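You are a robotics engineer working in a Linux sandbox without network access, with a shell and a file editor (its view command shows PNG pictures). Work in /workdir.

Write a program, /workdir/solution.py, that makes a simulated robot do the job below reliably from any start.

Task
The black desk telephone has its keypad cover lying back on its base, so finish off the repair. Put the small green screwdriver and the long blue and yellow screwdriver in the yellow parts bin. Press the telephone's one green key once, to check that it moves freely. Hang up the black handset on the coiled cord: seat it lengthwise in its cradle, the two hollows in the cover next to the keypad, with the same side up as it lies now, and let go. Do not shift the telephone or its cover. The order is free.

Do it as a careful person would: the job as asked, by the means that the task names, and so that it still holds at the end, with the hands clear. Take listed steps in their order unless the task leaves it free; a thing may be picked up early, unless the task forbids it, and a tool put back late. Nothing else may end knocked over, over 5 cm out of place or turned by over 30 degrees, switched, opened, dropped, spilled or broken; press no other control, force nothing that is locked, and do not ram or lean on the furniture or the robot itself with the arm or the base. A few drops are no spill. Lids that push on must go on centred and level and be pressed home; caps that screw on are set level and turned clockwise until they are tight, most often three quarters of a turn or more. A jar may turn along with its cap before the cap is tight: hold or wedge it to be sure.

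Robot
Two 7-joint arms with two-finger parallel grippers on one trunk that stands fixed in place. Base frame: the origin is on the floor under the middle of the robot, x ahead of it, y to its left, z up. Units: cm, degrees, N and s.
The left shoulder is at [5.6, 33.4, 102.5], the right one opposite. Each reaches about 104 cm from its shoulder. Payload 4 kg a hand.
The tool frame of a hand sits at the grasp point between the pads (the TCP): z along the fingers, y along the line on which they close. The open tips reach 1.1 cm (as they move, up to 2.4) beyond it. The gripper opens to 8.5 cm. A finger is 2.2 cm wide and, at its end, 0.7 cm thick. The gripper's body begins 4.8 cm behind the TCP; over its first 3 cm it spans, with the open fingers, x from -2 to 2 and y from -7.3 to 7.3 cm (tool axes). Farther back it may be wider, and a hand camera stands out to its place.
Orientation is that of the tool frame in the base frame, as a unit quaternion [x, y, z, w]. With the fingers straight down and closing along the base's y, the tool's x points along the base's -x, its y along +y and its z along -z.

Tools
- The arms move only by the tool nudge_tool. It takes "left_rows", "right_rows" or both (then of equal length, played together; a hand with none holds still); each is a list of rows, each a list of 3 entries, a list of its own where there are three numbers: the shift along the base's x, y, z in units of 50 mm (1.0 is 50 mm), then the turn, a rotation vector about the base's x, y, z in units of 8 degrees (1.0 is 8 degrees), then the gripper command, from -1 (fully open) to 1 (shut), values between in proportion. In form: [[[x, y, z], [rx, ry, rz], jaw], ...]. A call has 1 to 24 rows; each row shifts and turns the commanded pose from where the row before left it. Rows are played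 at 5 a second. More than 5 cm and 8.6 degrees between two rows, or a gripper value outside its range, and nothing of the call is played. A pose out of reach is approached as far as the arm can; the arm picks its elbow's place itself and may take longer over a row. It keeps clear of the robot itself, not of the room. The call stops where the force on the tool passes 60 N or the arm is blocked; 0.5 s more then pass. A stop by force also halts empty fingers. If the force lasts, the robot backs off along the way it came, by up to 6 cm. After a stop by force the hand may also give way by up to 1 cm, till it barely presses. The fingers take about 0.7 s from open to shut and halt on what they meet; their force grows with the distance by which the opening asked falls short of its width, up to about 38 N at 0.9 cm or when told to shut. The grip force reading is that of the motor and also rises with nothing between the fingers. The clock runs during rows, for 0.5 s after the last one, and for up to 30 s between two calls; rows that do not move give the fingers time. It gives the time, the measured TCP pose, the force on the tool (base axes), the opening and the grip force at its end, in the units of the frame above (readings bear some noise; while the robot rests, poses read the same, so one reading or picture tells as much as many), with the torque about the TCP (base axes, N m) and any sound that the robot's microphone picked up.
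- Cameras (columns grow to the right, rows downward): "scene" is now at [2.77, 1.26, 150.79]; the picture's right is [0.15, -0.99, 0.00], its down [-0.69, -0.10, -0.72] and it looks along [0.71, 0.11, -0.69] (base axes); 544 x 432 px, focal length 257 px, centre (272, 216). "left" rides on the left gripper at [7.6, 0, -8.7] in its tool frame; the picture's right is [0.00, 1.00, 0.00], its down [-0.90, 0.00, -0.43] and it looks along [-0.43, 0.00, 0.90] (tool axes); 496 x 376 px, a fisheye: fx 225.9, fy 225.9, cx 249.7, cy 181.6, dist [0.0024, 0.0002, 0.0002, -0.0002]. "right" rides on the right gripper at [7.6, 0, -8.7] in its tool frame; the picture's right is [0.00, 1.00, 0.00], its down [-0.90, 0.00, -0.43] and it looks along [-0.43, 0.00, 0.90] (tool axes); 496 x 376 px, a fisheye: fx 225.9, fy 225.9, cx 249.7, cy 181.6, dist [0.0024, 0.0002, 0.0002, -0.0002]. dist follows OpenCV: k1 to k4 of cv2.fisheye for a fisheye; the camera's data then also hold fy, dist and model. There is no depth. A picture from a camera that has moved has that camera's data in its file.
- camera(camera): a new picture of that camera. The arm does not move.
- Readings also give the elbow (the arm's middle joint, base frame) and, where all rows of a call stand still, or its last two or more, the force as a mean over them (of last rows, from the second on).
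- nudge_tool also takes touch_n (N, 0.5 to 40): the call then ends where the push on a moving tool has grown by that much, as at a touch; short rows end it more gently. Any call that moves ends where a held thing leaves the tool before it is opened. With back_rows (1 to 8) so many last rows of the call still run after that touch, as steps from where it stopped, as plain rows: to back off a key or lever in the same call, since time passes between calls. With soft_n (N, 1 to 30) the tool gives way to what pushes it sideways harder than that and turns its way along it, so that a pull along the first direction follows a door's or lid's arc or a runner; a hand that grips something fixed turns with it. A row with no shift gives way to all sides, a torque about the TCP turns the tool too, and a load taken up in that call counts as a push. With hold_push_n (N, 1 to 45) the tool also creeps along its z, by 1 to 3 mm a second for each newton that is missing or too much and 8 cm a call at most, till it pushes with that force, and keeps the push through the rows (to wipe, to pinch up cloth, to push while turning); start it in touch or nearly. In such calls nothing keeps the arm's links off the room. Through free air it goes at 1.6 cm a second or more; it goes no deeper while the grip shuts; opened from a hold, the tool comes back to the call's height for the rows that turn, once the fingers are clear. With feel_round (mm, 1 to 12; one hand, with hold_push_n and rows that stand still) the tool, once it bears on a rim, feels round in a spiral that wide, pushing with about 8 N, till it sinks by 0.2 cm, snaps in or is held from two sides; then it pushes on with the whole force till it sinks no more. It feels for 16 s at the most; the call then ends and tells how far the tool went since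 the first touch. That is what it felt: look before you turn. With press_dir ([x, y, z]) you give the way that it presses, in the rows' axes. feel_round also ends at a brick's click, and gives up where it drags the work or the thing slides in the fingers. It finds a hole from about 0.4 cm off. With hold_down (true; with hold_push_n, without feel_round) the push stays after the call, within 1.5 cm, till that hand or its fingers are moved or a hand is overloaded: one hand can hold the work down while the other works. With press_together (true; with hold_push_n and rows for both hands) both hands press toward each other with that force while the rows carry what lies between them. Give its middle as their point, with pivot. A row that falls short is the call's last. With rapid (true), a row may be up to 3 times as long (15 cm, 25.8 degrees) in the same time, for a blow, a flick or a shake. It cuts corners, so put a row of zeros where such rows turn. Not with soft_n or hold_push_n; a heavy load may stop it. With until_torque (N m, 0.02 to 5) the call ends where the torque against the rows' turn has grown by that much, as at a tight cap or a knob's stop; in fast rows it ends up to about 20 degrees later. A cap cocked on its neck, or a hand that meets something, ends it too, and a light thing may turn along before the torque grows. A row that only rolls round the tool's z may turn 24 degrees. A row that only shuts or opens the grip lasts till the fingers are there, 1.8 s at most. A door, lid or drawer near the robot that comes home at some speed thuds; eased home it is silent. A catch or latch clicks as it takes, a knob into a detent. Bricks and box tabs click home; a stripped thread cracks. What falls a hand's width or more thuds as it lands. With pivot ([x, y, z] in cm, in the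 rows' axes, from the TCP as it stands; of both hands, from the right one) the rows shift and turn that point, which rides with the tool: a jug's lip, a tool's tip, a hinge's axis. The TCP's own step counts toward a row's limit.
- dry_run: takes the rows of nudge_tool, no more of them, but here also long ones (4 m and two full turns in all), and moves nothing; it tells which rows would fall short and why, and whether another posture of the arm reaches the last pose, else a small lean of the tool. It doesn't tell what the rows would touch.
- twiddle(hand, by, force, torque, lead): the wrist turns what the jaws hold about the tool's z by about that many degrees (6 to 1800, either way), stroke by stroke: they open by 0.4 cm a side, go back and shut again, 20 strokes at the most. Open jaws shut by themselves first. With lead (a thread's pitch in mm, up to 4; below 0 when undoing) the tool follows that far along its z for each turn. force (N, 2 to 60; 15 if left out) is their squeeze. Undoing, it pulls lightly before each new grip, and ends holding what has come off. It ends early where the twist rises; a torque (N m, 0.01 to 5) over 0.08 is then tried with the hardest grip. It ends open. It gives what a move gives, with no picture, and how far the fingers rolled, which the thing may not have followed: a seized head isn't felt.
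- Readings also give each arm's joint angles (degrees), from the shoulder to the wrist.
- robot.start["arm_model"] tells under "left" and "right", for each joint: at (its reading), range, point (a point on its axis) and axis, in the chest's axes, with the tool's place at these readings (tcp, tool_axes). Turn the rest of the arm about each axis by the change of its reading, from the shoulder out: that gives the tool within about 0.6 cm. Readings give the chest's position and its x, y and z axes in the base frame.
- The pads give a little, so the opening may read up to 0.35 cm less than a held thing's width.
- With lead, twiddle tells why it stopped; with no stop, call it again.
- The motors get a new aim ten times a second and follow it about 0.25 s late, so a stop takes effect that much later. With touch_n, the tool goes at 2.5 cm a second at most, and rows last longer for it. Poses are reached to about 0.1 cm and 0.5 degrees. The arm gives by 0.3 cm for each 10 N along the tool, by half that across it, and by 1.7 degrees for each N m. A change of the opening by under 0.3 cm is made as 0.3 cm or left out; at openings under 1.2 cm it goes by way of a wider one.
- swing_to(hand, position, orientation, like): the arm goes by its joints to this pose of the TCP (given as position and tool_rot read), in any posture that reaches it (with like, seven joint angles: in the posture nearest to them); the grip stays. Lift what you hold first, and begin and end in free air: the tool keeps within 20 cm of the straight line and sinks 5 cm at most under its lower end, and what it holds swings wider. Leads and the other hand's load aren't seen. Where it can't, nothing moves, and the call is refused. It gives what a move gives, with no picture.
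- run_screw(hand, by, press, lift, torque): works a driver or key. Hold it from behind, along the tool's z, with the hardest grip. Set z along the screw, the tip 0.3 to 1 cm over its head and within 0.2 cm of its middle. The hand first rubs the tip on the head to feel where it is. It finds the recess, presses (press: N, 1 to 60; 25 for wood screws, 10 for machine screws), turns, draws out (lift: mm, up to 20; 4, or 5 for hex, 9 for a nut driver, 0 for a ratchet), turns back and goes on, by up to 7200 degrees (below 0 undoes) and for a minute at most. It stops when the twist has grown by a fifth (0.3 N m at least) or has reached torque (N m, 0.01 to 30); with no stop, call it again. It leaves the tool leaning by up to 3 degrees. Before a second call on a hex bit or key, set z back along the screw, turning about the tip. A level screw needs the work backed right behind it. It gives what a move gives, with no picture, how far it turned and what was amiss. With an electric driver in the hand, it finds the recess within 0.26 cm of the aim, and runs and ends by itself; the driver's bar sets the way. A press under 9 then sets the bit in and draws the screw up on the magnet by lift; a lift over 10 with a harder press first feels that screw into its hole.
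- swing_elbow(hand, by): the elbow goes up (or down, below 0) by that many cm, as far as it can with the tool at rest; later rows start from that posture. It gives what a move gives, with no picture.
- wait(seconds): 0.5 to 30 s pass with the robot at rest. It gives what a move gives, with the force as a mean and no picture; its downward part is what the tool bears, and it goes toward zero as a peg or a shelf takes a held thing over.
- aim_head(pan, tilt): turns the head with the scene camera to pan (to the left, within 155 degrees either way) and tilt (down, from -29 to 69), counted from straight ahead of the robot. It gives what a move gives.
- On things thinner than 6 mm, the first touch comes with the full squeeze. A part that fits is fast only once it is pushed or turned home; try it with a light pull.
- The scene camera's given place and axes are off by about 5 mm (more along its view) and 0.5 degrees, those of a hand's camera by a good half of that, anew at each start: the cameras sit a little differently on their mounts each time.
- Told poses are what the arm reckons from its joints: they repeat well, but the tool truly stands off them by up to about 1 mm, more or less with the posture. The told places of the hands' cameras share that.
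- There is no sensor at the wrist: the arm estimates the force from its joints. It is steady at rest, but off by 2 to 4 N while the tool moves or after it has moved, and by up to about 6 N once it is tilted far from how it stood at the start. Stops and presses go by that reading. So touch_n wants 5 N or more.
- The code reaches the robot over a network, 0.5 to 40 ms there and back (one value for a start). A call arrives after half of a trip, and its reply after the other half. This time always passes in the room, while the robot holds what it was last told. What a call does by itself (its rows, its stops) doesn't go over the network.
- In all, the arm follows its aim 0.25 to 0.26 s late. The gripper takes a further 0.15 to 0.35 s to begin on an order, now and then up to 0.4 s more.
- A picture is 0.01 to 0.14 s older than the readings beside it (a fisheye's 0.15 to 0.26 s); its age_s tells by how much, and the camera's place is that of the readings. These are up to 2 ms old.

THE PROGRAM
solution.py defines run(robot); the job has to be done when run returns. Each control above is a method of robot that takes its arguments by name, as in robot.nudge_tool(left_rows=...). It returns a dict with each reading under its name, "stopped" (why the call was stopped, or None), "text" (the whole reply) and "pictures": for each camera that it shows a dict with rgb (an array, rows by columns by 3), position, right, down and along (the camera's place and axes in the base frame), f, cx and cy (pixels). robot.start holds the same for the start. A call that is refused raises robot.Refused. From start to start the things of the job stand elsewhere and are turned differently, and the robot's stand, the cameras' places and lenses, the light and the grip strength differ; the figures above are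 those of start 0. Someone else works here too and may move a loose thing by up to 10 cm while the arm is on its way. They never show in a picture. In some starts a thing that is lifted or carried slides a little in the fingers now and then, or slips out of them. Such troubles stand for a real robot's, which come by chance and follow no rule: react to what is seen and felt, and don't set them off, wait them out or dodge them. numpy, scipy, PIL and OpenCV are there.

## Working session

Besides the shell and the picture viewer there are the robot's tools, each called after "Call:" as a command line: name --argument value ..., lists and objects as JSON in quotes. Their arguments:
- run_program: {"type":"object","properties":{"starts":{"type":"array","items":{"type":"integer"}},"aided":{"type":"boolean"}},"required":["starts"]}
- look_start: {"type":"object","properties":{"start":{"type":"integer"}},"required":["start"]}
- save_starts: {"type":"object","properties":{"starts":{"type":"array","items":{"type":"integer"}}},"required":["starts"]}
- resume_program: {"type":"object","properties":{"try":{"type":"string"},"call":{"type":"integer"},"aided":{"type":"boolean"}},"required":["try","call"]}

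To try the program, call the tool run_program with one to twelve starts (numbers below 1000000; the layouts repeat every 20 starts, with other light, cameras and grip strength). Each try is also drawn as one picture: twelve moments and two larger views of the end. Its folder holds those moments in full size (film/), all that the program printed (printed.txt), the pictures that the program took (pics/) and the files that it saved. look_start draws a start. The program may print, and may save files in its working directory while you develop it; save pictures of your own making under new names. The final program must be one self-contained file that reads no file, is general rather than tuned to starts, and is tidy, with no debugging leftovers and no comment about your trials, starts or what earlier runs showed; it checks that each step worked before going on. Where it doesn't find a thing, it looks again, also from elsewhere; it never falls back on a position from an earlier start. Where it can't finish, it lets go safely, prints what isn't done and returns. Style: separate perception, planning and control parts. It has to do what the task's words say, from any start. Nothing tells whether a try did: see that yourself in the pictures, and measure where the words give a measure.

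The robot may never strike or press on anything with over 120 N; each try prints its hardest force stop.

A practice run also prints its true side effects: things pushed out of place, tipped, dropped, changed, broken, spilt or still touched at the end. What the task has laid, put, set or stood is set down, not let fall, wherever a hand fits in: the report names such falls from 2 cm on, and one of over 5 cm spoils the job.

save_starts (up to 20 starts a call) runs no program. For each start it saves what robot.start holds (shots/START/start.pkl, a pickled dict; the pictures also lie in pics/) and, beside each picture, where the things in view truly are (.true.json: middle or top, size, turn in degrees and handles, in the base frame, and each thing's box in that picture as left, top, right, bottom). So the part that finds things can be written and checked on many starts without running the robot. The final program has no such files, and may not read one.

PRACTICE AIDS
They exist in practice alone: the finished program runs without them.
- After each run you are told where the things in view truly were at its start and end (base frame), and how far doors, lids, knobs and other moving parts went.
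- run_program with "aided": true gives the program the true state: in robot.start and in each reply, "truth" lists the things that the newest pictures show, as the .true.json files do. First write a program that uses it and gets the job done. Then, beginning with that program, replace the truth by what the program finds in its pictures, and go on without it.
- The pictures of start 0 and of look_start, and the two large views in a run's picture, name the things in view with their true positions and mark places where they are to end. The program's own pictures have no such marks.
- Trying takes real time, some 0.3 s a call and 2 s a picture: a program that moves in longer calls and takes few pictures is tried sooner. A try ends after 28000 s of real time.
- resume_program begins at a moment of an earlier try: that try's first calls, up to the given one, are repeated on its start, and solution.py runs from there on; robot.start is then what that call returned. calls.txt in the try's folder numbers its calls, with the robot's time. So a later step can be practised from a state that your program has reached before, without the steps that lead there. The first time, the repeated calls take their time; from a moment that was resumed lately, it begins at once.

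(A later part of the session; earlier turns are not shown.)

View /workdir/runs/039_start99/film.png

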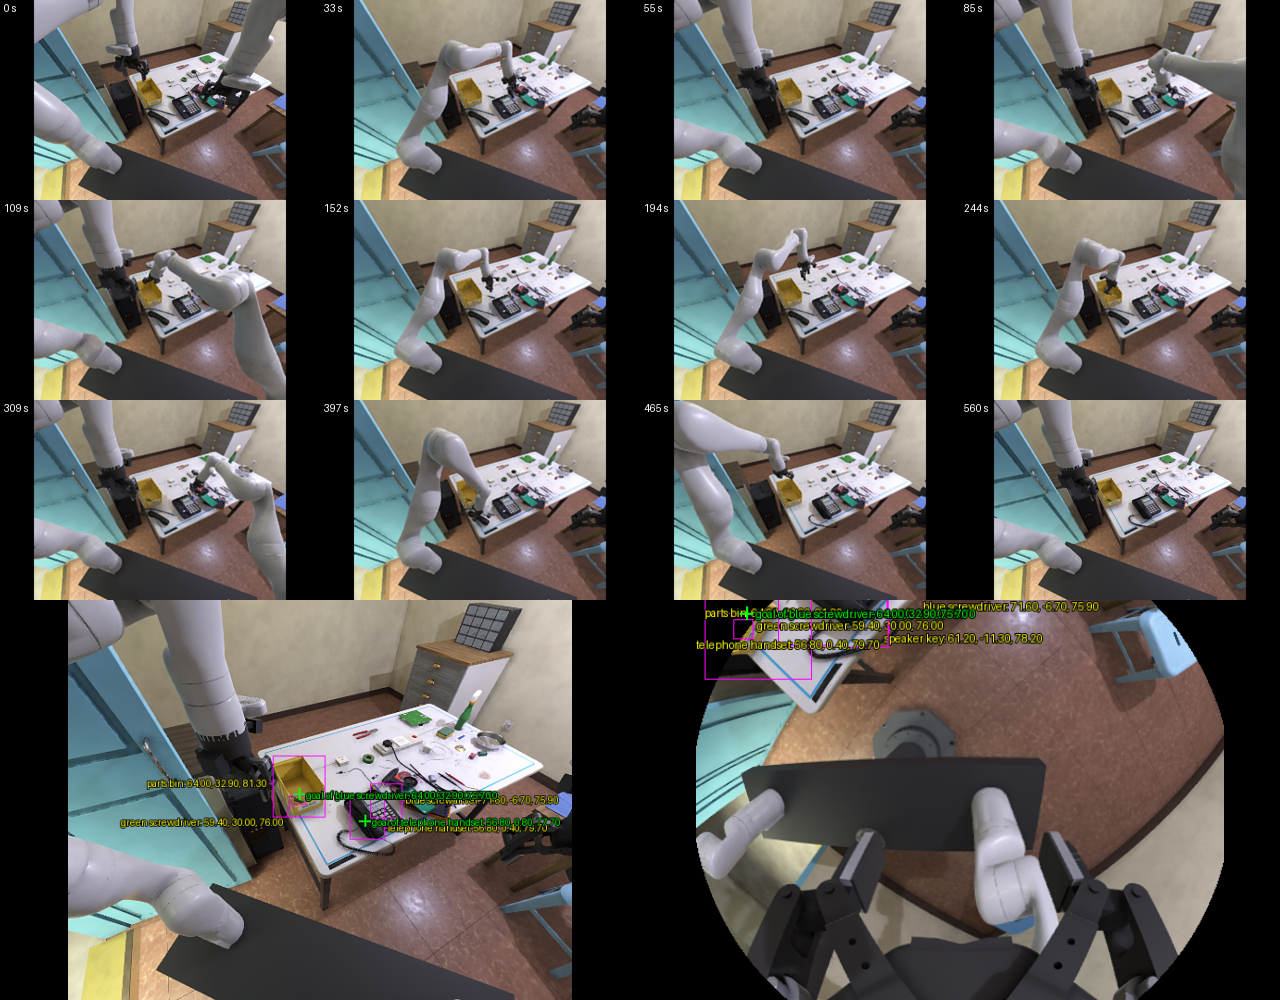

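Call:
run_program --starts '[91,98,99]' --aided true

```text
start 91: the program ran to its end; ended at 358 s after 153 calls; force stops 0; side effects: none; picture: runs/040_start91/film.png
truly, at the start (base frame, cm): green screwdriver middle [69.9, 6.7, 75.6], turned -155.0 degrees; parts bin middle [56.9, 18.8, 81.2], turned -45.0 degrees; blue screwdriver middle [66.0, -21.7, 75.9], turned -141.0 degrees; telephone handset middle [37.2, 3.5, 77.0], turned 166.0 degrees; handset cradle top [49.8, -13.4, 77.7], turned -45.0 degrees; strip of black tape middle [30.6, -9.1, 75.0], turned -45.0 degrees; telephone cover middle [54.4, -16.3, 78.0], turned -45.0 degrees; coiled cord middle [42.7, 7.0, 75.5]
truly, at the end (base frame, cm): green screwdriver middle [52.4, 15.9, 76.0], turned -97.0 degrees; parts bin middle [56.9, 18.8, 81.3], turned -45.0 degrees; blue screwdriver middle [57.0, 18.1, 76.3], turned -105.0 degrees; speaker key middle [54.2, -25.4, 78.2], slid to -0.0 (shut 0.0, open 0.2); telephone handset middle [49.5, -13.5, 79.7], turned -46.0 degrees; handset cradle top [49.8, -13.4, 77.7], turned -45.0 degrees
truly, parts that move: glue gun trigger slides from 0 (shut) to 11 (open) mm: -0 at the start, -0 to -0 on the way, -0 at the end; speaker key slides from 0 (shut) to 2 (open) mm: -0 at the start, -0 to 1.5 on the way, -0 at the end; memory one key slides from 0 (shut) to 2 (open) mm: -0 at the start, -0 to -0 on the way, -0 at the end; hold key slides from 0 (shut) to 2 (open) mm: -0 at the start, -0 to -0 on the way, -0 at the end; two key slides from 0 (shut) to 2 (open) mm: -0 at the start, -0 to -0 on the way, -0 at the end; delete key slides from 0 (shut) to 2 (open) mm: -0 at the start, -0 to -0 on the way, -0 at the end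; exit key slides from 0 (shut) to 2 (open) mm: -0 at the start, -0 to -0 on the way, -0 at the end; three key slides from 0 (shut) to 2 (open) mm: -0 at the start, -0 to -0 on the way, -0 at the end
Done.
cpu 72 s

start 98: the program ran to its end; ended at 426 s after 174 calls; force stops 0; side effects: none; picture: runs/040_start98/film.png
truly, at the start (base frame, cm): green screwdriver middle [65.2, 8.9, 75.6], turned 64.0 degrees; parts bin middle [56.9, 25.8, 81.2], turned -45.0 degrees; blue screwdriver middle [66.0, -14.7, 75.9], turned -141.0 degrees; telephone handset middle [37.2, 10.5, 77.0], turned 166.0 degrees; handset cradle top [49.8, -6.3, 77.7], turned -45.0 degrees; coiled cord middle [42.7, 14.0, 75.5]; strip of black tape middle [30.6, -2.0, 75.0], turned -45.0 degrees; telephone cover middle [54.4, -9.3, 78.0], turned -45.0 degrees
truly, at the end (base frame, cm): green screwdriver middle [52.0, 22.7, 76.0], turned -93.0 degrees; parts bin middle [56.9, 25.8, 81.2], turned -45.0 degrees; blue screwdriver middle [57.1, 26.1, 76.3], turned 75.0 degrees; speaker key middle [54.2, -18.4, 78.2], slid to -0.0 (shut 0.0, open 0.2); telephone handset middle [49.7, -6.7, 79.7], turned -45.0 degrees; handset cradle top [49.8, -6.3, 77.7], turned -45.0 degrees
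truly, parts that move: glue gun trigger slides from 0 (shut) to 11 (open) mm: -0 at the start, -0 to -0 on the way, -0 at the end; speaker key slides from 0 (shut) to 2 (open) mm: -0 at the start, -0 to 1.5 on the way, -0 at the end; memory one key slides from 0 (shut) to 2 (open) mm: -0 at the start, -0 to -0 on the way, -0 at the end; hold key slides from 0 (shut) to 2 (open) mm: -0 at the start, -0 to -0 on the way, -0 at the end; delete key slides from 0 (shut) to 2 (open) mm: -0 at the start, -0 to -0 on the way, -0 at the end; exit key slides from 0 (shut) to 2 (open) mm: -0 at the start, -0 to -0 on the way, -0 at the end; two key slides from 0 (shut) to 2 (open) mm: -0 at the start, -0 to -0 on the way, -0 at the end; memory two key slides from 0 (shut) to 2 (open) mm: -0 at the start, -0 to -0 on the way, -0 at the end
Done.
cpu 101 s

start 99: the program ran to its end; ended at 652 s after 264 calls; force stops 0; side effects: none; picture: runs/040_start99/film.png
truly, at the start (base frame, cm): green screwdriver middle [70.3, 15.9, 75.6], turned 83.0 degrees; parts bin middle [64.0, 32.9, 81.2], turned -45.0 degrees; blue screwdriver middle [73.1, -7.6, 75.9], turned -141.0 degrees; telephone handset middle [44.3, 17.6, 77.0], turned 166.0 degrees; handset cradle top [56.9, 0.8, 77.7], turned -45.0 degrees; strip of black tape middle [37.7, 5.1, 75.0], turned -45.0 degrees
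truly, at the end (base frame, cm): green screwdriver middle [59.4, 29.7, 76.0], turned -97.0 degrees; parts bin middle [64.0, 32.9, 81.2], turned -45.0 degrees; blue screwdriver middle [64.7, 33.4, 76.3], turned 78.0 degrees; speaker key middle [61.2, -11.3, 78.2], slid to -0.0 (shut 0.0, open 0.2); telephone handset middle [56.7, 0.3, 79.7], turned -44.0 degrees; handset cradle top [56.9, 0.8, 77.7], turned -45.0 degrees
truly, parts that move: glue gun trigger slides from 0 (shut) to 11 (open) mm: -0 at the start, -0 to -0 on the way, -0 at the end; speaker key slides from 0 (shut) to 2 (open) mm: -0 at the start, -0 to 1.5 on the way, -0 at the end; hold key slides from 0 (shut) to 2 (open) mm: -0 at the start, -0 to -0 on the way, -0 at the end; memory one key slides from 0 (shut) to 2 (open) mm: -0 at the start, -0 to -0 on the way, -0 at the end; two key slides from 0 (shut) to 2 (open) mm: -0 at the start, -0 to -0 on the way, -0 at the end; mute key slides from 0 (shut) to 2 (open) mm: -0 at the start, -0 to -0 on the way, -0 at the end; exit key slides from 0 (shut) to 2 (open) mm: -0 at the start, -0 to -0 on the way, -0 at the end; delete key slides from 0 (shut) to 2 (open) mm: -0 at the start, -0 to -0 on the way, -0 at the end
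Could not put the blue screwdriver in the bin: it slipped out of the fingers
Could not put the blue screwdriver in the bin: it slipped out of the fingers
Done.
cpu 176 s
```

```bash
cd /workdir && for s in 91 98 99; do echo "== $s"; ls runs/039_start$s/pics | grep png | tr '\n' ' '; echo; done; cat dev/mont.py; head -3 runs/039_start91/calls.txt
```

```text
== 91
000_left.png 000_right.png 000_scene.png 007_scene.png 011_left.png 015_left.png 019_left.png 025_right.png 029_right.png 033_right.png 038_right.png 054_right.png 058_right.png 063_left.png 068_left.png 073_left.png 079_left.png 090_left.png 093_left.png 097_left.png 102_left.png 107_left.png 119_left.png 124_left.png 134_left.png 137_left.png 140_left.png 145_right.png 150_right.png 154_right.png 159_right.png 164_right.png 174_right.png 177_right.png 182_left.png 186_left.png 191_left.png 200_left.png 219_left.png 
== 98
000_left.png 000_right.png 000_scene.png 007_scene.png 011_left.png 015_left.png 019_left.png 025_right.png 029_right.png 033_right.png 038_right.png 053_right.png 057_right.png 061_right.png 067_left.png 072_left.png 077_left.png 083_left.png 093_left.png 104_left.png 106_left.png 110_left.png 115_right.png 120_right.png 126_right.png 130_right.png 134_right.png 139_right.png 143_right.png 150_right.png 161_right.png 165_right.png 169_left.png 174_left.png 178_left.png 188_left.png 207_left.png 
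== 99
000_left.png 000_right.png 000_scene.png 007_scene.png 011_left.png 015_left.png 019_left.png 025_right.png 029_right.png 033_right.png 038_right.png 054_right.png 057_right.png 063_left.png 068_left.png 073_left.png 084_left.png 088_left.png 093_left.png 098_left.png 103_left.png 111_left.png 122_left.png 124_left.png 128_left.png 133_right.png 137_right.png 142_right.png 153_right.png 156_right.png 160_right.png 163_right.png 166_right.png 171_left.png 175_left.png 180_left.png 188_left.png 208_left.png 211_left.png 214_left.png 218_left.png 221_left.png 224_left.png 228_left.png 231_left.png 234_left.png 238_left.png 241_left.png 244_left.png 248_left.png 
import sys
from PIL import Image, ImageDraw
out=sys.argv[1]; cols=int(sys.argv[2]); sc=float(sys.argv[3]); fs=sys.argv[4:]
ims=[Image.open(f).convert('RGB') for f in fs]
w=int(max(i.width for i in ims)*sc); h=int(max(i.height for i in ims)*sc)
rows=(len(ims)+cols-1)//cols
m=Image.new('RGB',(w*cols,h*rows))
for k,i in enumerate(ims):
    j=i.resize((int(i.width*sc),int(i.height*sc)),Image.LANCZOS)
    ImageDraw.Draw(j).text((3,3),'/'.join(fs[k].split('/')[-3:]),fill=(255,255,0))
    m.paste(j,((k%cols)*w,(k//cols)*h))
m.save(out)
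1 1.9 s nudge_tool
2 11.6 s swing_to
3 13.2 s nudge_tool
```

```bash
cd /workdir && cat src/c_perception.py
```

```text
# ======================================================================================
# Perception: from pictures to the poses of things
# ======================================================================================

WORK_AREA = (60.0, 0.0, 60.0)  # x, y and radius of what the arms can reach on the table

# How far a thing may shift along and turn about each of its axes in a fit.
ON_TABLE = (3.0, 3.0, 0.0, 0.0, 0.0, 20.0)
UNTURNED = (3.0, 3.0, 0.0, 0.0, 0.0, 0.0)
IN_FINGERS = (1.5, 0.15, 0.0, 0.0, 0.0, 2.0)


def morphed(mask, operation, radius):
    disc = cv2.getStructuringElement(cv2.MORPH_ELLIPSE, (2 * radius + 1, 2 * radius + 1))
    return cv2.morphologyEx(mask.astype(np.uint8), operation, disc) > 0


def convex_patches(mask):
    """Each patch of a mask, filled out to its convex hull."""
    filled = np.zeros(mask.shape, np.uint8)
    for contour in cv2.findContours(mask.astype(np.uint8), cv2.RETR_EXTERNAL, cv2.CHAIN_APPROX_SIMPLE)[0]:
        cv2.fillConvexPoly(filled, cv2.convexHull(contour), 1)
    return filled > 0


def plane_grid(frame, half, cell):
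    """A square of points in a frame's xy plane; rows follow y and columns x."""
    steps = np.arange(-round(half / cell), round(half / cell) + 1) * cell
    x, y = np.meshgrid(steps, steps)
    return origin(frame) + x[..., None] * frame[:3, 0] + y[..., None] * frame[:3, 1]


class View:
    """A picture with its camera; blocked marks the pixels that are not to be used."""

    def __init__(self, picture, mount_error=np.eye(4)):
        axes = np.transpose([picture[name] for name in ("right", "down", "along")])
        self.told = rigid(picture["position"], Rotation.from_matrix(axes))
        self.pose = self.told @ mount_error
        self.focal = np.array([picture["f"], picture.get("fy", picture["f"])])
        self.centre = np.array([picture["cx"], picture["cy"]])
        self.fisheye = np.r_[1.0, picture["dist"]] if picture.get("model") == "fisheye" else None
        rgb = cv2.GaussianBlur(np.asarray(picture["rgb"], np.float32), (0, 0), 0.6)
        self.rgb = rgb / self.white(rgb)
        self.pixels = np.stack(np.indices(rgb.shape[:2])[::-1], -1)
        self.blocked = np.zeros(rgb.shape[:2], bool)
        self.area = WORK_AREA
        if self.fisheye is not None:
            self.blocked = norm(self.pixels - self.centre, axis=-1) > rgb.shape[1] / 2 - 8
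            self.area = (*(self.eye + 15.0 * self.pose[:3, 2])[:2], 32.0)

    @property
    def eye(self):
        return origin(self.pose)

    @staticmethod
    def white(rgb):
        """The colour of the white table, as the mean of the brighter among the nearly grey pixels."""
        level = rgb.max(-1)
        grey = (rgb.min(-1) > 0.78 * level) & (level > 90)
        if grey.mean() < 0.02:
            return np.percentile(level, 98)
        low, high = np.percentile(level[grey], (50, 85))
        return rgb[grey & (level >= low) & (level <= high)].mean(0)

    def project(self, points, pose=None):
        pose = self.pose if pose is None else pose
        local = (points - origin(pose)) @ pose[:3, :3]
        if self.fisheye is None:
            return self.centre + self.focal * local[..., :2] / np.maximum(local[..., 2:], 1e-3)
        radius = norm(local[..., :2], axis=-1, keepdims=True) + 1e-9
        angle = np.arctan2(radius, local[..., 2:])
        return self.centre + self.focal * local[..., :2] * angle * np.polyval(self.fisheye[::-1], angle ** 2) / radius

    def rays(self, pixels):
        flat = (pixels - self.centre) / self.focal
        radius = norm(flat, axis=-1, keepdims=True) + 1e-9
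        angle = np.arctan(radius) if self.fisheye is None else radius / np.polyval(self.fisheye[::-1], radius ** 2)
        return np.concatenate([flat / radius * np.sin(angle), np.cos(angle)], -1) @ self.pose[:3, :3].T

    def pixel_size(self, solid, pose):
        return norm(middle_of(solid, pose) - self.eye) / self.focal[0]

    def sample(self, image, points):
        """The image's values where a row or a grid of points shows; 0 beyond its border."""
        pixels = np.float32(self.project(points)).reshape(-1, points.shape[-2], 2)
        return cv2.remap(np.float32(image), pixels, None, cv2.INTER_LINEAR).reshape(points.shape[:-1] + image.shape[2:])

    def shown(self, points):
        return self.sample(~self.blocked, points) > 0.99

    def shows(self, solid, pose, share=1.0):
        return self.shown(mapped(pose, solid.body[:, :3])).mean() >= share

    def covered(self, pieces):
        """The pixels behind convex pieces, each given by its corners."""
        mask = np.zeros(self.blocked.shape, np.uint8)
        for corners in pieces:
            edges = np.vstack([np.linspace(a, b, 7) for a, b in itertools.combinations(corners, 2)])
            edges = edges[(edges - self.eye) @ self.pose[:3, 2] > 0]
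            if len(edges):
                cv2.fillConvexPoly(mask, cv2.convexHull(np.int32(self.project(edges).clip(-1e4, 1e4))), 1)
        return morphed(mask, cv2.MORPH_DILATE, 4)

    def remounted(self, mount_error):
        view = copy.copy(self)
        view.pose = self.told @ mount_error
        return view

    def without(self, pieces):
        view = copy.copy(self)
        view.blocked = self.blocked | self.covered(pieces)
        return view

    def mask(self, colour):
        red, green, blue = np.moveaxis(self.rgb, -1, 0)
        level, spread = self.rgb.mean(-1), np.ptp(self.rgb, axis=-1)
        if colour == "yellow":
            mask = (green - blue > np.maximum(0.22 * red, 1.3 * (red - green)) + 0.015) & (green < 1.08 * red)
        elif colour == "blue":
            mask = blue - np.maximum(red, green) > np.maximum(np.maximum(0.2 * blue, 0.06), 1.6 * (green - red))
        elif colour == "green":
            mask = green - np.maximum(red, blue) > np.maximum(0.17 * green, 0.045)
        elif colour == "white":
            surroundings = ndimage.grey_closing(level, 7)
            mask = (level > np.maximum(0.4, 0.85 * surroundings)) & (spread < 0.28 * level)
        else:
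            mask = (level < 0.4) & (spread < 0.15)
        return mask & ~self.blocked


def matches(view, image, template, cell, height, area, yaws, count):
    """The places (x, y, yaw, score) where an image, seen from above, is most like a template."""
    flat = view.sample(image, plane_grid(shift(*area[:2], height), area[2], cell))
    middle, found = len(flat) // 2, []
    floor_of_contrast = np.float32(np.indices(flat.shape).sum(0) % 2 * 0.1)
    for yaw in yaws:
        turned = cv2.warpAffine(flat, cv2.getRotationMatrix2D((middle, middle), float(yaw), 1.0), flat.shape)
        scores = cv2.matchTemplate(turned + floor_of_contrast, template, cv2.TM_CCOEFF_NORMED)
        for _ in range(count):
            _, score, _, corner = cv2.minMaxLoc(scores)
            cv2.circle(scores, corner, min(template.shape), -1.0, -1)
            local = (np.add(corner, np.array(template.shape[::-1]) // 2) - middle) * cell
            found.append((*(area[:2] + turn("z", yaw)[:2, :2] @ local), yaw, score))
    kept = []
    for place in sorted(found, key=lambda place: -place[3]):
        if len(kept) < count and all(np.hypot(place[0] - x, place[1] - y) > 4 for x, y, *_ in kept):
            kept.append(place)
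    return kept


# ---- loose things and the bin: by their outlines ----


def silhouette(view, solid, pose):
    """The pixels of the solid's colour, with the marks on it filled in and thin lines left out."""
    mask, pixel = view.mask(solid.colour), view.pixel_size(solid, pose)
    if solid is HANDSET:
        # Deep shadows are dark too, but not as dark as the handset.
        level = view.rgb.mean(-1)
        mask &= level < np.median(view.sample(level, mapped(pose, solid.body[:, :3]))) + 0.185
        return morphed(morphed(mask, cv2.MORPH_OPEN, int(0.6 / pixel) + 1), cv2.MORPH_CLOSE, 2)
    if isinstance(solid, Screwdriver):
        mask |= convex_patches(morphed(mask, cv2.MORPH_CLOSE, 2)) & view.mask(solid.trim)
    return ndimage.binary_fill_holes(morphed(mask, cv2.MORPH_CLOSE, int(0.4 / pixel) + 1))


def close_by(view, solid, pose, pixels, margin):
    """Which pixels look at most a margin past the ball around the solid."""
    points = mapped(pose, solid.body[:, :3])
    middle = points.mean(0)
    return norm(np.cross(view.rays(pixels), middle - view.eye), axis=-1) < norm(points - middle, axis=1).max() + margin


def edge_rays(view, solid, pose, margin):
    """The rays just inside, just outside and right on the edge of a solid's colour, near the solid."""
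    mask = silhouette(view, solid, pose)
    usable = ~morphed(view.blocked, cv2.MORPH_DILATE, 2)
    inner, outer = [], []
    for step in ((0, 1), (0, -1), (1, 0), (-1, 0)):
        edge = view.pixels[mask & usable & ~ndimage.shift(mask, step, order=0, mode="nearest")]
        inner.append(edge)
        outer.append(edge - step[::-1])
    inner, outer = np.vstack(inner), np.vstack(outer)
    near = np.flatnonzero(close_by(view, solid, pose, inner, margin))
    inner, outer = (pixels[near[::len(near) // 800 + 1]] for pixels in (inner, outer))
    return view.rays(inner), view.rays(outer), view.rays((inner + outer) / 2)


def fit_outline(view, solid, pose, freedom, reach=1.5):
    """Moves a solid till its outline lies on the edge of its colour, which is looked for within reach."""
    inner, outer, between = edge_rays(view, solid, pose, 2.0 + 2 * reach)
    free, pixel = np.flatnonzero(freedom), view.pixel_size(solid, pose)

    def posed(values):
        motion = np.zeros(6)
        motion[free] = values[:-1] * np.take(freedom, free)
        return pose @ solid.middle @ twist(motion) @ inv(solid.middle)

    # The last value is by how much the colour spreads beyond the true outline.
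    values = np.zeros(len(free) + 1)
    for band in np.geomspace(reach, max(0.2, 2 * pixel), 4):
        inside, outside = (solid.gaps(posed(values), view.eye, rays) for rays in (inner, outer))
        rays = between[(np.abs(inside) < band) & (outside > inside)]
        if len(rays) < 12:
            break

        def errors(values, rays=rays, scale=band / 3):
            gaps = (solid.gaps(posed(values), view.eye, rays) - 0.3 * pixel * values[-1]) / scale
            return np.r_[np.sign(gaps) * np.sqrt(np.log1p(gaps ** 2)), values]

        values = least_squares(errors, values, diff_step=1e-3, max_nfev=15, xtol=1e-3).x
    return posed(values)


def agreement(view, solid, pose, least_shown=0.3):
    """How well a solid fills a patch of its colour and no more, from 0 to 1; 0 if too little of it shows."""
    stride = 1 if view.fisheye is None else 2
    pixels = view.pixels[::stride, ::stride].reshape(-1, 2)
    column, row = pixels[close_by(view, solid, pose, pixels, 2.5)].T
    gaps, pixel = solid.gaps(pose, view.eye, view.rays(np.c_[column, row])), view.pixel_size(solid, pose)
    shown, coloured = ~view.blocked[row, column], silhouette(view, solid, pose)[row, column]
    inside, around = gaps < -0.5 * pixel, shown & (gaps > 0.1 + pixel) & (gaps < 0.6 + 2 * pixel)
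    in_frame = view.sample(np.ones(view.blocked.shape), mapped(pose, solid.body[:, :3])).mean()
    if (inside & shown).sum() < 12 or in_frame * shown[inside].mean() < least_shown:
        return 0.0
    return max(coloured[inside & shown].mean() - coloured[around].sum() / max(around.sum(), 1), 0.0)


def ground_around(view, shape, pose):
    """The share of a thing's surroundings that has the colour of the table or the bin."""
    beside = shape.width / 2 + np.array((0.8, 1.4, 2.0))
    points = mapped(pose, np.stack(combinations(shape.body[::4, 0], np.r_[beside, -beside], -shape.rest_height), -1))
    return view.sample(view.mask("white") | view.mask("yellow"), points).sum() / (view.shown(points).sum() + 1)


def end_evidence(view, shape, pose):
    """How much speaks for a thing lying this way round: a screwdriver's cap, the handset's cord."""
    if shape is HANDSET:
        level = view.rgb.mean(-1)
        thin_lines = (1 - level / (ndimage.grey_closing(level, 5) + 0.01)) * ~silhouette(view, shape, pose)
        radius, angle = np.meshgrid(np.arange(1.2, 3.1, 0.2), np.radians(np.arange(110, 251, 4)))
        arcs = mapped(pose, np.stack([radius * np.cos(angle) - 9.3, radius * np.sin(angle), 0 * radius - 2.0], -1))
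        return min(4 * np.median(view.sample(thin_lines * ~view.blocked, arcs).max(0)), 1.0)
    x, y = np.meshgrid(shape.cap_edge - np.arange(0.3, 1.2, 0.2), np.linspace(-0.3, 0.3, 5))
    cap = mapped(pose, np.stack([x, y, 0 * x + 0.7 * shape.body[0, 3]], -1))
    return view.sample(view.mask(shape.trim), cap).mean(0).max()


def unevenness(view, shape, pose):
    """How much the edge of a thing's colour strays from its outline."""
    gaps = shape.gaps(pose, view.eye, edge_rays(view, shape, pose, 2.0)[2])
    gaps = np.r_[gaps[np.abs(gaps) < 0.5], 0.0]
    return np.abs(gaps - np.median(gaps)).mean()


def refit_lying(view, shape, pose):
    """A lying thing's pose, fitted from a guess, and how well it agrees with the picture."""
    floor = origin(pose)[2] - shape.rest_height
    pose = fit_outline(view, shape, pose, ON_TABLE if view.shows(shape, pose, 0.75) else UNTURNED)
    pose = shape.lying(*origin(pose)[:2], heading(pose), floor)
    return pose, agreement(view, shape, pose)


def likely_places(view, shape):
    """Rough poses, either way round, at which a picture shows something of a thing's colour and size."""
    cell = shape.width / 9
    grid = plane_grid(shape.middle, np.ptp(shape.body[:, 0]) / 2 + shape.width / 2 + 1.0, cell)
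    grid = grid[np.abs(grid[:, 0, 1]) < shape.width / 2 + 1.0]
    template = np.float32((norm(grid[..., None, :2] - shape.body[:, :2], axis=-1) < shape.body[:, 3]).any(-1))
    centre = shape.lying(*view.area[:2], 0.0)
    image = view.mask("dark") if shape is HANDSET else silhouette(view, shape, centre)
    places = matches(view, image, template, cell, origin(centre)[2], view.area, range(0, 180, 10), 3)
    places = [(shape.lying(x, y, yaw) @ inv(shape.middle), likeness) for x, y, yaw, likeness in places]
    return [(pose, likeness) for pose, likeness in places if likeness > 0.5 and view.shows(shape, pose, 0.75)]


def right_way_round(view, shape, pose, earlier, certainty):
    """A pose with its ends the likelier way round, its agreement, and the certainty of that choice.

    For a thing that has not moved, the certainty adds up from picture to picture.
    """
    about_turn = shape.middle @ turn("z", 180.0) @ inv(shape.middle)
    ways = [refit_lying(view, shape, guess) for guess in (pose, pose @ about_turn)]
    along, _, above = mapped(inv(pose), [view.eye])[0]
    outline_weight = 30.0 * (view.shows(shape, pose) and abs(along) < 0.45 * above)
    this, other = (end_evidence(view, shape, way) - outline_weight * unevenness(view, shape, way) for way, _ in ways)
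    lead = np.clip(this - other, -1.0, 1.0)
    if earlier is not None:
        unmoved = norm(middle_of(shape, pose) - middle_of(shape, earlier)) < 2.0
        lead += (certainty if unmoved else 0.3) * (pose[:3, 0] @ earlier[:3, 0])
< truncated lines 292-311 >
...0.35):
            continue
        pose, fit, certainty = right_way_round(view, shape, pose, earlier, earlier_certainty)
        aligned = on_shaft(view, shape, pose) if isinstance(shape, Screwdriver) else None
        ends = 0.35 * end_evidence(view, shape, pose) + 0.15 * (aligned is not None)
        expected = earlier is not None and norm(middle_of(shape, pose) - middle_of(shape, earlier)) < 12.0
        if fit + likeness + ends > 1.55 if expected else fit + likeness > 1.5 and view.shows(shape, pose):
            found.append((fit + 0.2 * likeness, pose if aligned is None else aligned, certainty))
    return max(found, key=lambda entry: entry[0], default=(0.0, None, earlier_certainty))[1:]


def fit_held(view, shape, pose, grip):
    """The pose of a thing that may have slid or pivoted about its grip, and how well that agrees with the picture.

    One camera tells a pivoting only roughly, so it has to explain the picture much better.
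    """
    moves = [(slide, 0.0, pitch) for slide in (0.0, 2.5, -2.5) for pitch in (0, 15, -15, 30, -30, 50, -50)]
    coloured, found = view.rays(view.pixels[silhouette(view, shape, pose)][::5]), []
    for slide, rise, pitch in moves + [(0.0, -0.7, 0), (0.0, 0.7, 0)]:
        guess = pose @ shift(grip, 0.0, rise) @ turn("y", pitch) @ shift(slide - grip)
        fitted = fit_outline(view, shape, guess, IN_FINGERS)
        fit = agreement(view, shape, fitted) - 0.02 * abs(slide) - 0.07 * abs(rise) - 0.03 * np.sqrt(abs(pitch))
        if fit > 0.8 and not found:
            return fitted, fit
        found.append((fitted, fit, (shape.gaps(fitted, view.eye, coloured) < 0).sum()))
    enough = 0.7 * max(covered * (fit > 0.4) for _, fit, covered in found)
    return max(((fitted, fit) for fitted, fit, covered in found if covered >= enough), key=lambda pair: pair[1])


def detect_bin(view, earlier=None):
    """The pose of the bin, or None; its front is the end with the label and the gap above it."""
    if earlier is not None:
        pose = fit_outline(view, BIN, earlier, ON_TABLE)
        unmoved = within(pose, earlier, 0.7, 3.0)
        if agreement(view, BIN, pose, 0.6 if unmoved else 0.3) > 0.8:
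            return pose
        if unmoved and agreement(view, BIN, pose, 0.1) > 0.8:
            return earlier
    yellow = view.mask("yellow")
    labels, count = ndimage.label(morphed(yellow, cv2.MORPH_OPEN, 2))
    found = []
    for label in 1 + np.argsort(-np.bincount(labels.ravel(), minlength=count + 1)[1:])[:3]:
        ray = view.rays(view.pixels[labels == label].mean(0))
        x, y, _ = view.eye + ray * (TABLE + BIN.HEIGHT / 2 - view.eye[2]) / min(ray[2], -0.05)
        seen_area = (labels == label).sum() * view.pixel_size(BIN, shift(x, y, TABLE)) ** 2
        if seen_area > 100 and np.hypot(x - view.area[0], y - view.area[1]) < view.area[2]:
            poses = [fit_outline(view, BIN, shift(x, y, TABLE) @ turn("z", yaw), ON_TABLE, 4.0)
                     for yaw in range(0, 180, 30)]
            found += [(agreement(view, BIN, pose), pose) for pose in poses]
    score, pose = max(found, key=lambda pair: pair[0], default=(0.0, None))
    if score < 0.7:
        return None
    ways = (pose, pose @ turn("z", 180.0))
    if earlier is not None:
        return min(ways, key=lambda way: apart(way, earlier)[1])
    front = np.stack(combinations(np.arange(-5, 5.1, 0.5), -11.6, np.arange(2, 11.6, 0.5)), -1)
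    return max(ways, key=lambda way: view.sample(~yellow & ~view.blocked, mapped(way, front)).mean())


def showing_in_bin(view, shape, bin_pose):
    """Where a screwdriver's handle shows over the bin's floor, or None."""
    cell = 0.2
    grid = plane_grid(shift(z=BIN.FLOOR + shape.rest_height), BIN.INNER_Y, cell)
    points = mapped(bin_pose, grid[np.abs(grid[..., 0]) < BIN.INNER_X])
    points = points[view.sample(view.mask(shape.colour), points) > 0.5]
    return points.mean(0) if len(points) * cell ** 2 > shape.width else None


# ---- the telephone: by its keys ----


def keypad_template(cell):
    """The brightness of the telephone's cover, seen from above."""
    x, y, _ = np.moveaxis(plane_grid(np.eye(4), round(8.4 / cell) * cell, cell / 3), -1, 0)
    picture = np.full(x.shape, 0.2, np.float32)
    patches = [(3.1, 1.85, 9.2, 3.3, 0.7), (3.1, 6.0, 9.2, 5.0, 0.4), (3.1, 5.6, 7.4, 3.0, 0.85),
               (-5.1, -3.0, 1.6, 1.0, 0.9)] + [(*key, 0.85) for key in PHONE.KEYS]
    for middle_x, middle_y, width, length, level in patches:
        picture[(np.abs(x - middle_x) < width / 2) & (np.abs(y - middle_y) < length / 2)] = level
    return cv2.blur(picture, (3, 3))[::3, ::3].copy()


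def detect_phone(view):
    """The rough pose of the telephone, or None; from close by, its keys must show one by one."""
    level = np.where(view.blocked, 0.3, np.minimum(view.rgb.max(-1), 1.0))
    height = TABLE + origin(PHONE.KEYPAD)[2]
    x, y, yaw, _ = matches(view, level, keypad_template(0.4), 0.4, height, view.area, range(0, 360, 8), 1)[0]
    yaws = yaw + np.arange(-8, 9)
    x, y, yaw, score = matches(view, level, keypad_template(0.2), 0.2, height, (x, y, 11.0), yaws, 1)[0]
    pose = shift(x, y, TABLE) @ turn("z", yaw)
    return pose if score > 0.5 and (view.fisheye is None or key_pixels(view, pose)) else None


def key_pixels(view, phone):
    """The pixel of each key's middle, by its number, for the keys that show whole; empty if they are few."""
    cell = 0.04
    grid = plane_grid(phone @ PHONE.KEYPAD, 5.6, cell)
    level, hidden = view.sample(view.rgb.max(-1), grid), ~view.shown(grid)
    low, high = np.percentile(level, (15, 92))
    bright = morphed(level > low + 0.42 * (high - low), cv2.MORPH_CLOSE, 2)
    labels, count = ndimage.label(morphed(ndimage.binary_fill_holes(bright), cv2.MORPH_OPEN, 2))
    found = {}
    for label in range(1, count + 1):
        key = convex_patches(labels == label)
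        middle = grid[key].mean(0)
        offsets = norm(PHONE.KEYS[:, :2] - mapped(inv(phone @ PHONE.KEY_PLANE), [middle])[0, :2], axis=1)
        number = np.argmin(offsets)
        share = key.sum() * cell ** 2 / PHONE.KEYS[number, 2:].prod()
        if offsets[number] < 0.6 and 0.7 < share < 1.3 and not hidden[morphed(key, cv2.MORPH_DILATE, 3)].any():
            found[number] = view.project(middle)
    return found if len(found) >= 8 else {}


def fit_keypad(sightings, phone):
    """The telephone's pose, and how each hand's camera sits off its told place, from (side, view, key pixels)."""
    sides = sorted({side for side, *_ in sightings})
    keys = mapped(PHONE.KEY_PLANE, PHONE.KEYS[:, :3] * (1, 1, 0))

    def unpack(values):
        mount_errors = {side: twist(row * (0.2, 0.2, 0.35, 0.3, 0.3, 0.3))
                        for side, row in zip(sides, values[3:].reshape(-1, 6))}
        return phone @ shift(*values[:2]) @ turn("z", 5 * values[2]), mount_errors

    def errors(values):
        pose, mount_errors = unpack(values)
        offsets = [view.project(mapped(pose, keys[list(seen)]), view.told @ mount_errors[side]) - list(seen.values())
                   for side, view, seen in sightings]
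        return np.r_[np.concatenate(offsets).ravel() / 0.7, values]

    return unpack(least_squares(errors, np.zeros(3 + 6 * len(sides)), loss="soft_l1").x)


def shows_hung_up(view, phone):
    """Whether the handset's mouth end stands out over the telephone's front, as it does from the cradle."""
    end = np.stack(combinations(np.arange(-8.8, -7.5, 0.2), np.arange(-1.2, 1.3, 0.2), -0.3), -1)
    return view.sample(view.mask("dark"), mapped(phone @ PHONE.CRADLE, end)).mean() > 0.8


# ---- everything together ----


class Clutter:
    """Whatever else stands on the table, as the cells of space that no picture has shown to be empty.

    A cell is empty if the bare table shows behind it, or if two pictures disagree on its colour.
    """
    CELL, HEIGHT, RANGE = 0.4, 5.5, 42.0

    def __init__(self):
        self.levels = TABLE + np.arange(self.CELL / 2, self.HEIGHT + 2.0, self.CELL)
        self.grid = np.stack([plane_grid(shift(*WORK_AREA[:2], z), WORK_AREA[2], self.CELL) for z in self.levels])
        self.darkest, self.brightest = np.ones(self.grid.shape, np.float32), np.zeros(self.grid.shape, np.float32)
        self.open = np.zeros(self.grid.shape[:3], bool)
        self.gaps, self.rooms = np.full(self.open.shape, self.HEIGHT), np.zeros(self.open.shape[1:])

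    def index(self, points):
        """The level, row and column of each point."""
        return np.moveaxis((points - self.grid[0, 0, 0]) / self.CELL, -1, 0)[::-1]

    def carve(self, view):
        _, rows, columns = self.index(view.eye + [[-self.RANGE], [self.RANGE]]).astype(int).clip(0)
        window = np.s_[:, slice(*rows), slice(*columns)]
        table = morphed(view.mask("white"), cv2.MORPH_OPEN, 2)
        seen = view.sample(np.dstack([np.sqrt(view.rgb.clip(0, 1)), ~view.blocked, table]), self.grid[window])
        colours, shown = seen[..., :3], seen[..., 3:4] > 0.99
        np.minimum(self.darkest[window], colours, out=self.darkest[window], where=shown)
        np.maximum(self.brightest[window], colours, out=self.brightest[window], where=shown)
        self.open[window] |= seen[..., 4] > 0.99

    def under(self, pieces):
        """The columns of cells that convex pieces stand in or next to."""
        mask = np.zeros(self.rooms.shape, np.uint8)
        for corners in pieces:
            cv2.fillConvexPoly(mask, cv2.convexHull(np.int32(np.rint(self.index(corners)[:0:-1].T))), 1)
        return morphed(mask, cv2.MORPH_DILATE, 1)

    def settle(self, fixed_pieces, loose_pieces):
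        """Works out the distances anew, leaving out the known things; the room that a loose one takes is empty."""
        for corners in loose_pieces:
            self.open[self.levels < corners[:, 2].max() + self.CELL] |= self.under([corners])
        spread = (self.brightest - self.darkest).max(-1)
        taken = (spread >= 0) & (spread < 0.3) & ~self.open & ~self.under(fixed_pieces)
        taken[self.levels > TABLE + self.HEIGHT] = False
        standing = ndimage.binary_opening(np.logical_or.accumulate(taken[::-1])[::-1], np.ones((1, 3, 3)))
        self.gaps = ndimage.distance_transform_edt(~standing, self.CELL)
        self.rooms = ndimage.distance_transform_edt(self.open[0], self.CELL)

    def gap(self, points):
        """How far each point is from the clutter."""
        return ndimage.map_coordinates(self.gaps, self.index(points), order=1, mode="nearest")

    def room(self, points):
        """How far the table is bare around each point."""
        return ndimage.map_coordinates(self.rooms, self.index(points)[1:], order=0, mode="nearest")


class Scene:
    """What is known of the bench: the poses of the things on it and the clutter between them."""

    def __init__(self):
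        self.poses, self.certainties, self.sightings, self.footprints = {}, {}, [], []
        self.clutter = Clutter()

    def pieces(self, *solids):
        return [piece for solid in solids if solid in self.poses for piece in pieces_of(solid, self.poses[solid])]

    def over_table(self, points):
        """Which points lie between places where things were seen, and so surely within the table's edges."""
        return Delaunay(np.vstack(self.footprints)[:, :2]).find_simplex(points[..., :2]) >= 0

    def over(self, solid, point):
        return solid in self.poses and solid.encloses(mapped(inv(self.poses[solid]), [point])[0])

    def in_bin(self, shape):
        return shape in self.poses and self.over(BIN, middle_of(shape, self.poses[shape]))

    def on_phone(self, shape):
        return shape is HANDSET and shape in self.poses and self.over(PHONE, origin(self.poses[shape]))

    def lay(self, shape, pose):
        """Notes that a thing lies below a pose: on the table, on the bin's floor or on the telephone."""
        floor = TABLE + BIN.FLOOR * self.over(BIN, middle_of(shape, pose))
        self.poses[shape] = shape.lying(*origin(pose)[:2], heading(pose), floor)
        if self.on_phone(shape):
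            local = inv(self.poses[PHONE]) @ pose
            self.poses[shape] = self.poses[PHONE] @ PHONE.COVER @ shape.lying(*origin(local)[:2], heading(local), 0.0)

    def locate(self, view, solid):
        """Looks for a thing in a picture and keeps its pose; returns whether it is accounted for.

        A handset let go over the telephone, black on black, counts as lying there unless it shows elsewhere.
        """
        if isinstance(solid, Shape):
            view = view.without(self.pieces(PHONE)) if solid is HANDSET else view
            earlier, certainty = self.poses.get(solid), self.certainties.get(solid)
            pose, self.certainties[solid] = detect_lying(view, solid, earlier, certainty)
            if pose is not None:
                self.lay(solid, pose)
        elif (pose := detect_bin(view, self.poses.get(BIN)) if solid is BIN else detect_phone(view)) is not None:
            self.poses[solid] = pose
        if pose is not None:
            self.footprints += self.pieces(solid)
        return pose is not None or self.on_phone(solid)

    def take_in(self, view, *left_out):
        """Updates the clutter and the things in a picture, unless they are known to be elsewhere."""
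        for solid in (BIN, HANDSET, BLUE, GREEN):
            in_view = solid is BIN or solid not in self.poses or view.shows(solid, self.poses[solid])
            if in_view and solid not in left_out:
                self.locate(view, solid)
        self.map_clutter(view)

    def map_clutter(self, *views):
        for view in views:
            self.clutter.carve(view.without(self.pieces(PHONE, BIN)))
        self.clutter.settle(self.pieces(PHONE, BIN), self.pieces(BLUE, GREEN, HANDSET))

    def measure_keypad(self, side, view):
        """Refines the telephone's pose by a hand's picture; returns the cameras' mount errors, or None."""
        phone = self.poses[PHONE]
        pixels = key_pixels(view, phone) if self.sightings else {}
        if not pixels:
            phone = detect_phone(view)
            if phone is None:
                return None
            pixels = key_pixels(view, phone)
            if apart(phone, self.poses[PHONE])[0] > 1.5:
                self.sightings.clear()
        self.sightings.append((side, view, pixels))
        self.poses[PHONE], mount_errors = fit_keypad(self.sightings, phone)
        return mount_errors

    def look_into_bin(self, view):
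        """Returns the screwdrivers that show in the bin, and notes them there."""
        inside = {shape: showing_in_bin(view, shape, self.poses[BIN]) for shape in (BLUE, GREEN)}
        for shape, handle in inside.items():
            if handle is not None and not self.in_bin(shape):
                self.lay(shape, shift(*handle) @ turn("z", heading(self.poses[BIN]) + 90.0) @ inv(shape.middle))
        return {shape for shape, handle in inside.items() if handle is not None}
```

```bash
cd /workdir && p=runs/039_start99/pics && python dev/mont.py view/a.png 3 0.9 $p/133_right.png $p/137_right.png $p/142_right.png $p/153_right.png $p/156_right.png $p/160_right.png $p/163_right.png $p/166_right.png $p/214_left.png && sed -n 108,140p runs/039_start99/calls.txt | tr '\n' ';'; cat $p/156_right.json
```

```text
108 301.7 s wait;109 301.7 s camera;110 308.6 s nudge_tool;111 313.3 s nudge_tool;112 314.3 s wait;113 314.4 s camera;114 316.1 s nudge_tool;115 317.8 s nudge_tool;116 319.3 s wait;117 321.2 s nudge_tool;118 323.8 s nudge_tool;119 324.5 s nudge_tool;120 326.4 s nudge_tool;121 328.7 s swing_to;122 329.8 s wait;123 329.8 s camera;124 334.4 s swing_to;125 335.5 s wait;126 335.5 s camera;127 346.2 s swing_to;128 347.2 s wait;129 347.2 s camera;130 352.3 s swing_to;131 353.3 s wait;132 353.4 s camera;133 363.0 s swing_to;134 364.1 s wait;135 364.1 s camera;136 374.3 s swing_to;137 379.8 s swing_to;138 380.8 s wait;139 380.9 s camera;140 385.6 s nudge_tool;{"position": [77.92, -3.77, 106.49], "right": [0.3776, -0.9259, 0.0022], "down": [-0.9259, -0.3776, 0.0094], "along": [-0.0079, -0.0056, -1.0], "f": 225.9, "cx": 249.7, "cy": 181.6, "fy": 225.9, "dist": [0.0024, 0.0002, 0.0002, -0.0002], "model": "fisheye", "age_s": 0.192}
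```

View /workdir/view/a.png

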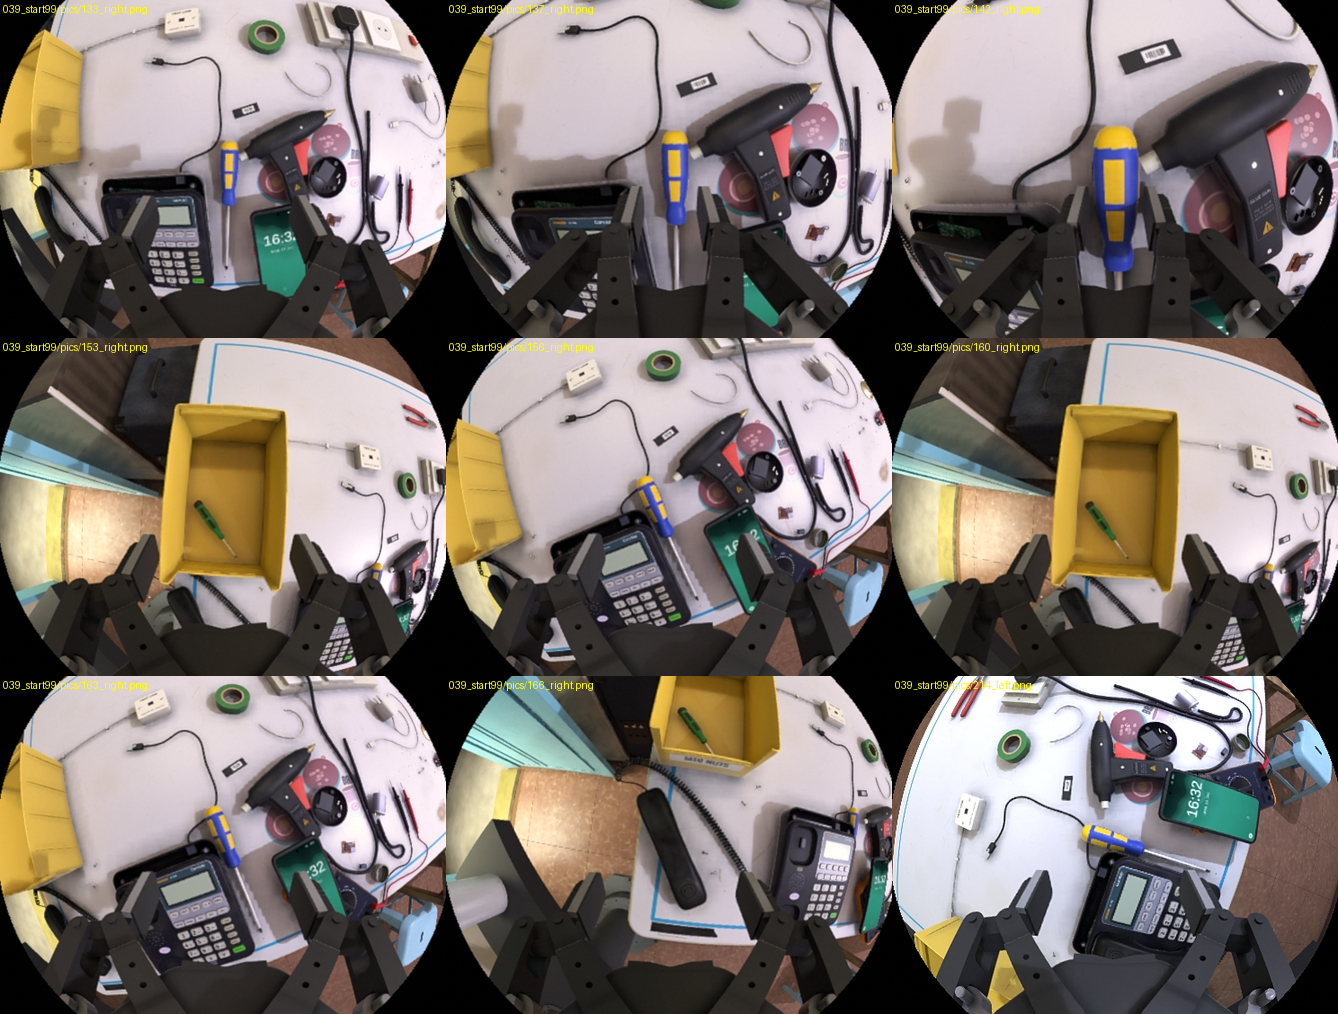

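```bash
cd /workdir && p=runs/039_start91/pics && python dev/mont.py view/a.png 4 0.7 $p/038_right.png $p/063_left.png $p/073_left.png $p/079_left.png $p/093_left.png $p/097_left.png $p/102_left.png $p/107_left.png $p/145_right.png $p/150_right.png $p/154_right.png $p/159_right.png $p/164_right.png $p/182_left.png $p/200_left.png $p/219_left.png; p=runs/039_start98/pics && python dev/mont.py view/b.png 4 0.7 $p/115_right.png $p/120_right.png $p/126_right.png $p/130_right.png $p/134_right.png $p/139_right.png $p/143_right.png $p/150_right.png $p/161_right.png $p/165_right.png $p/169_left.png $p/207_left.png
```

```text
(no output)
```

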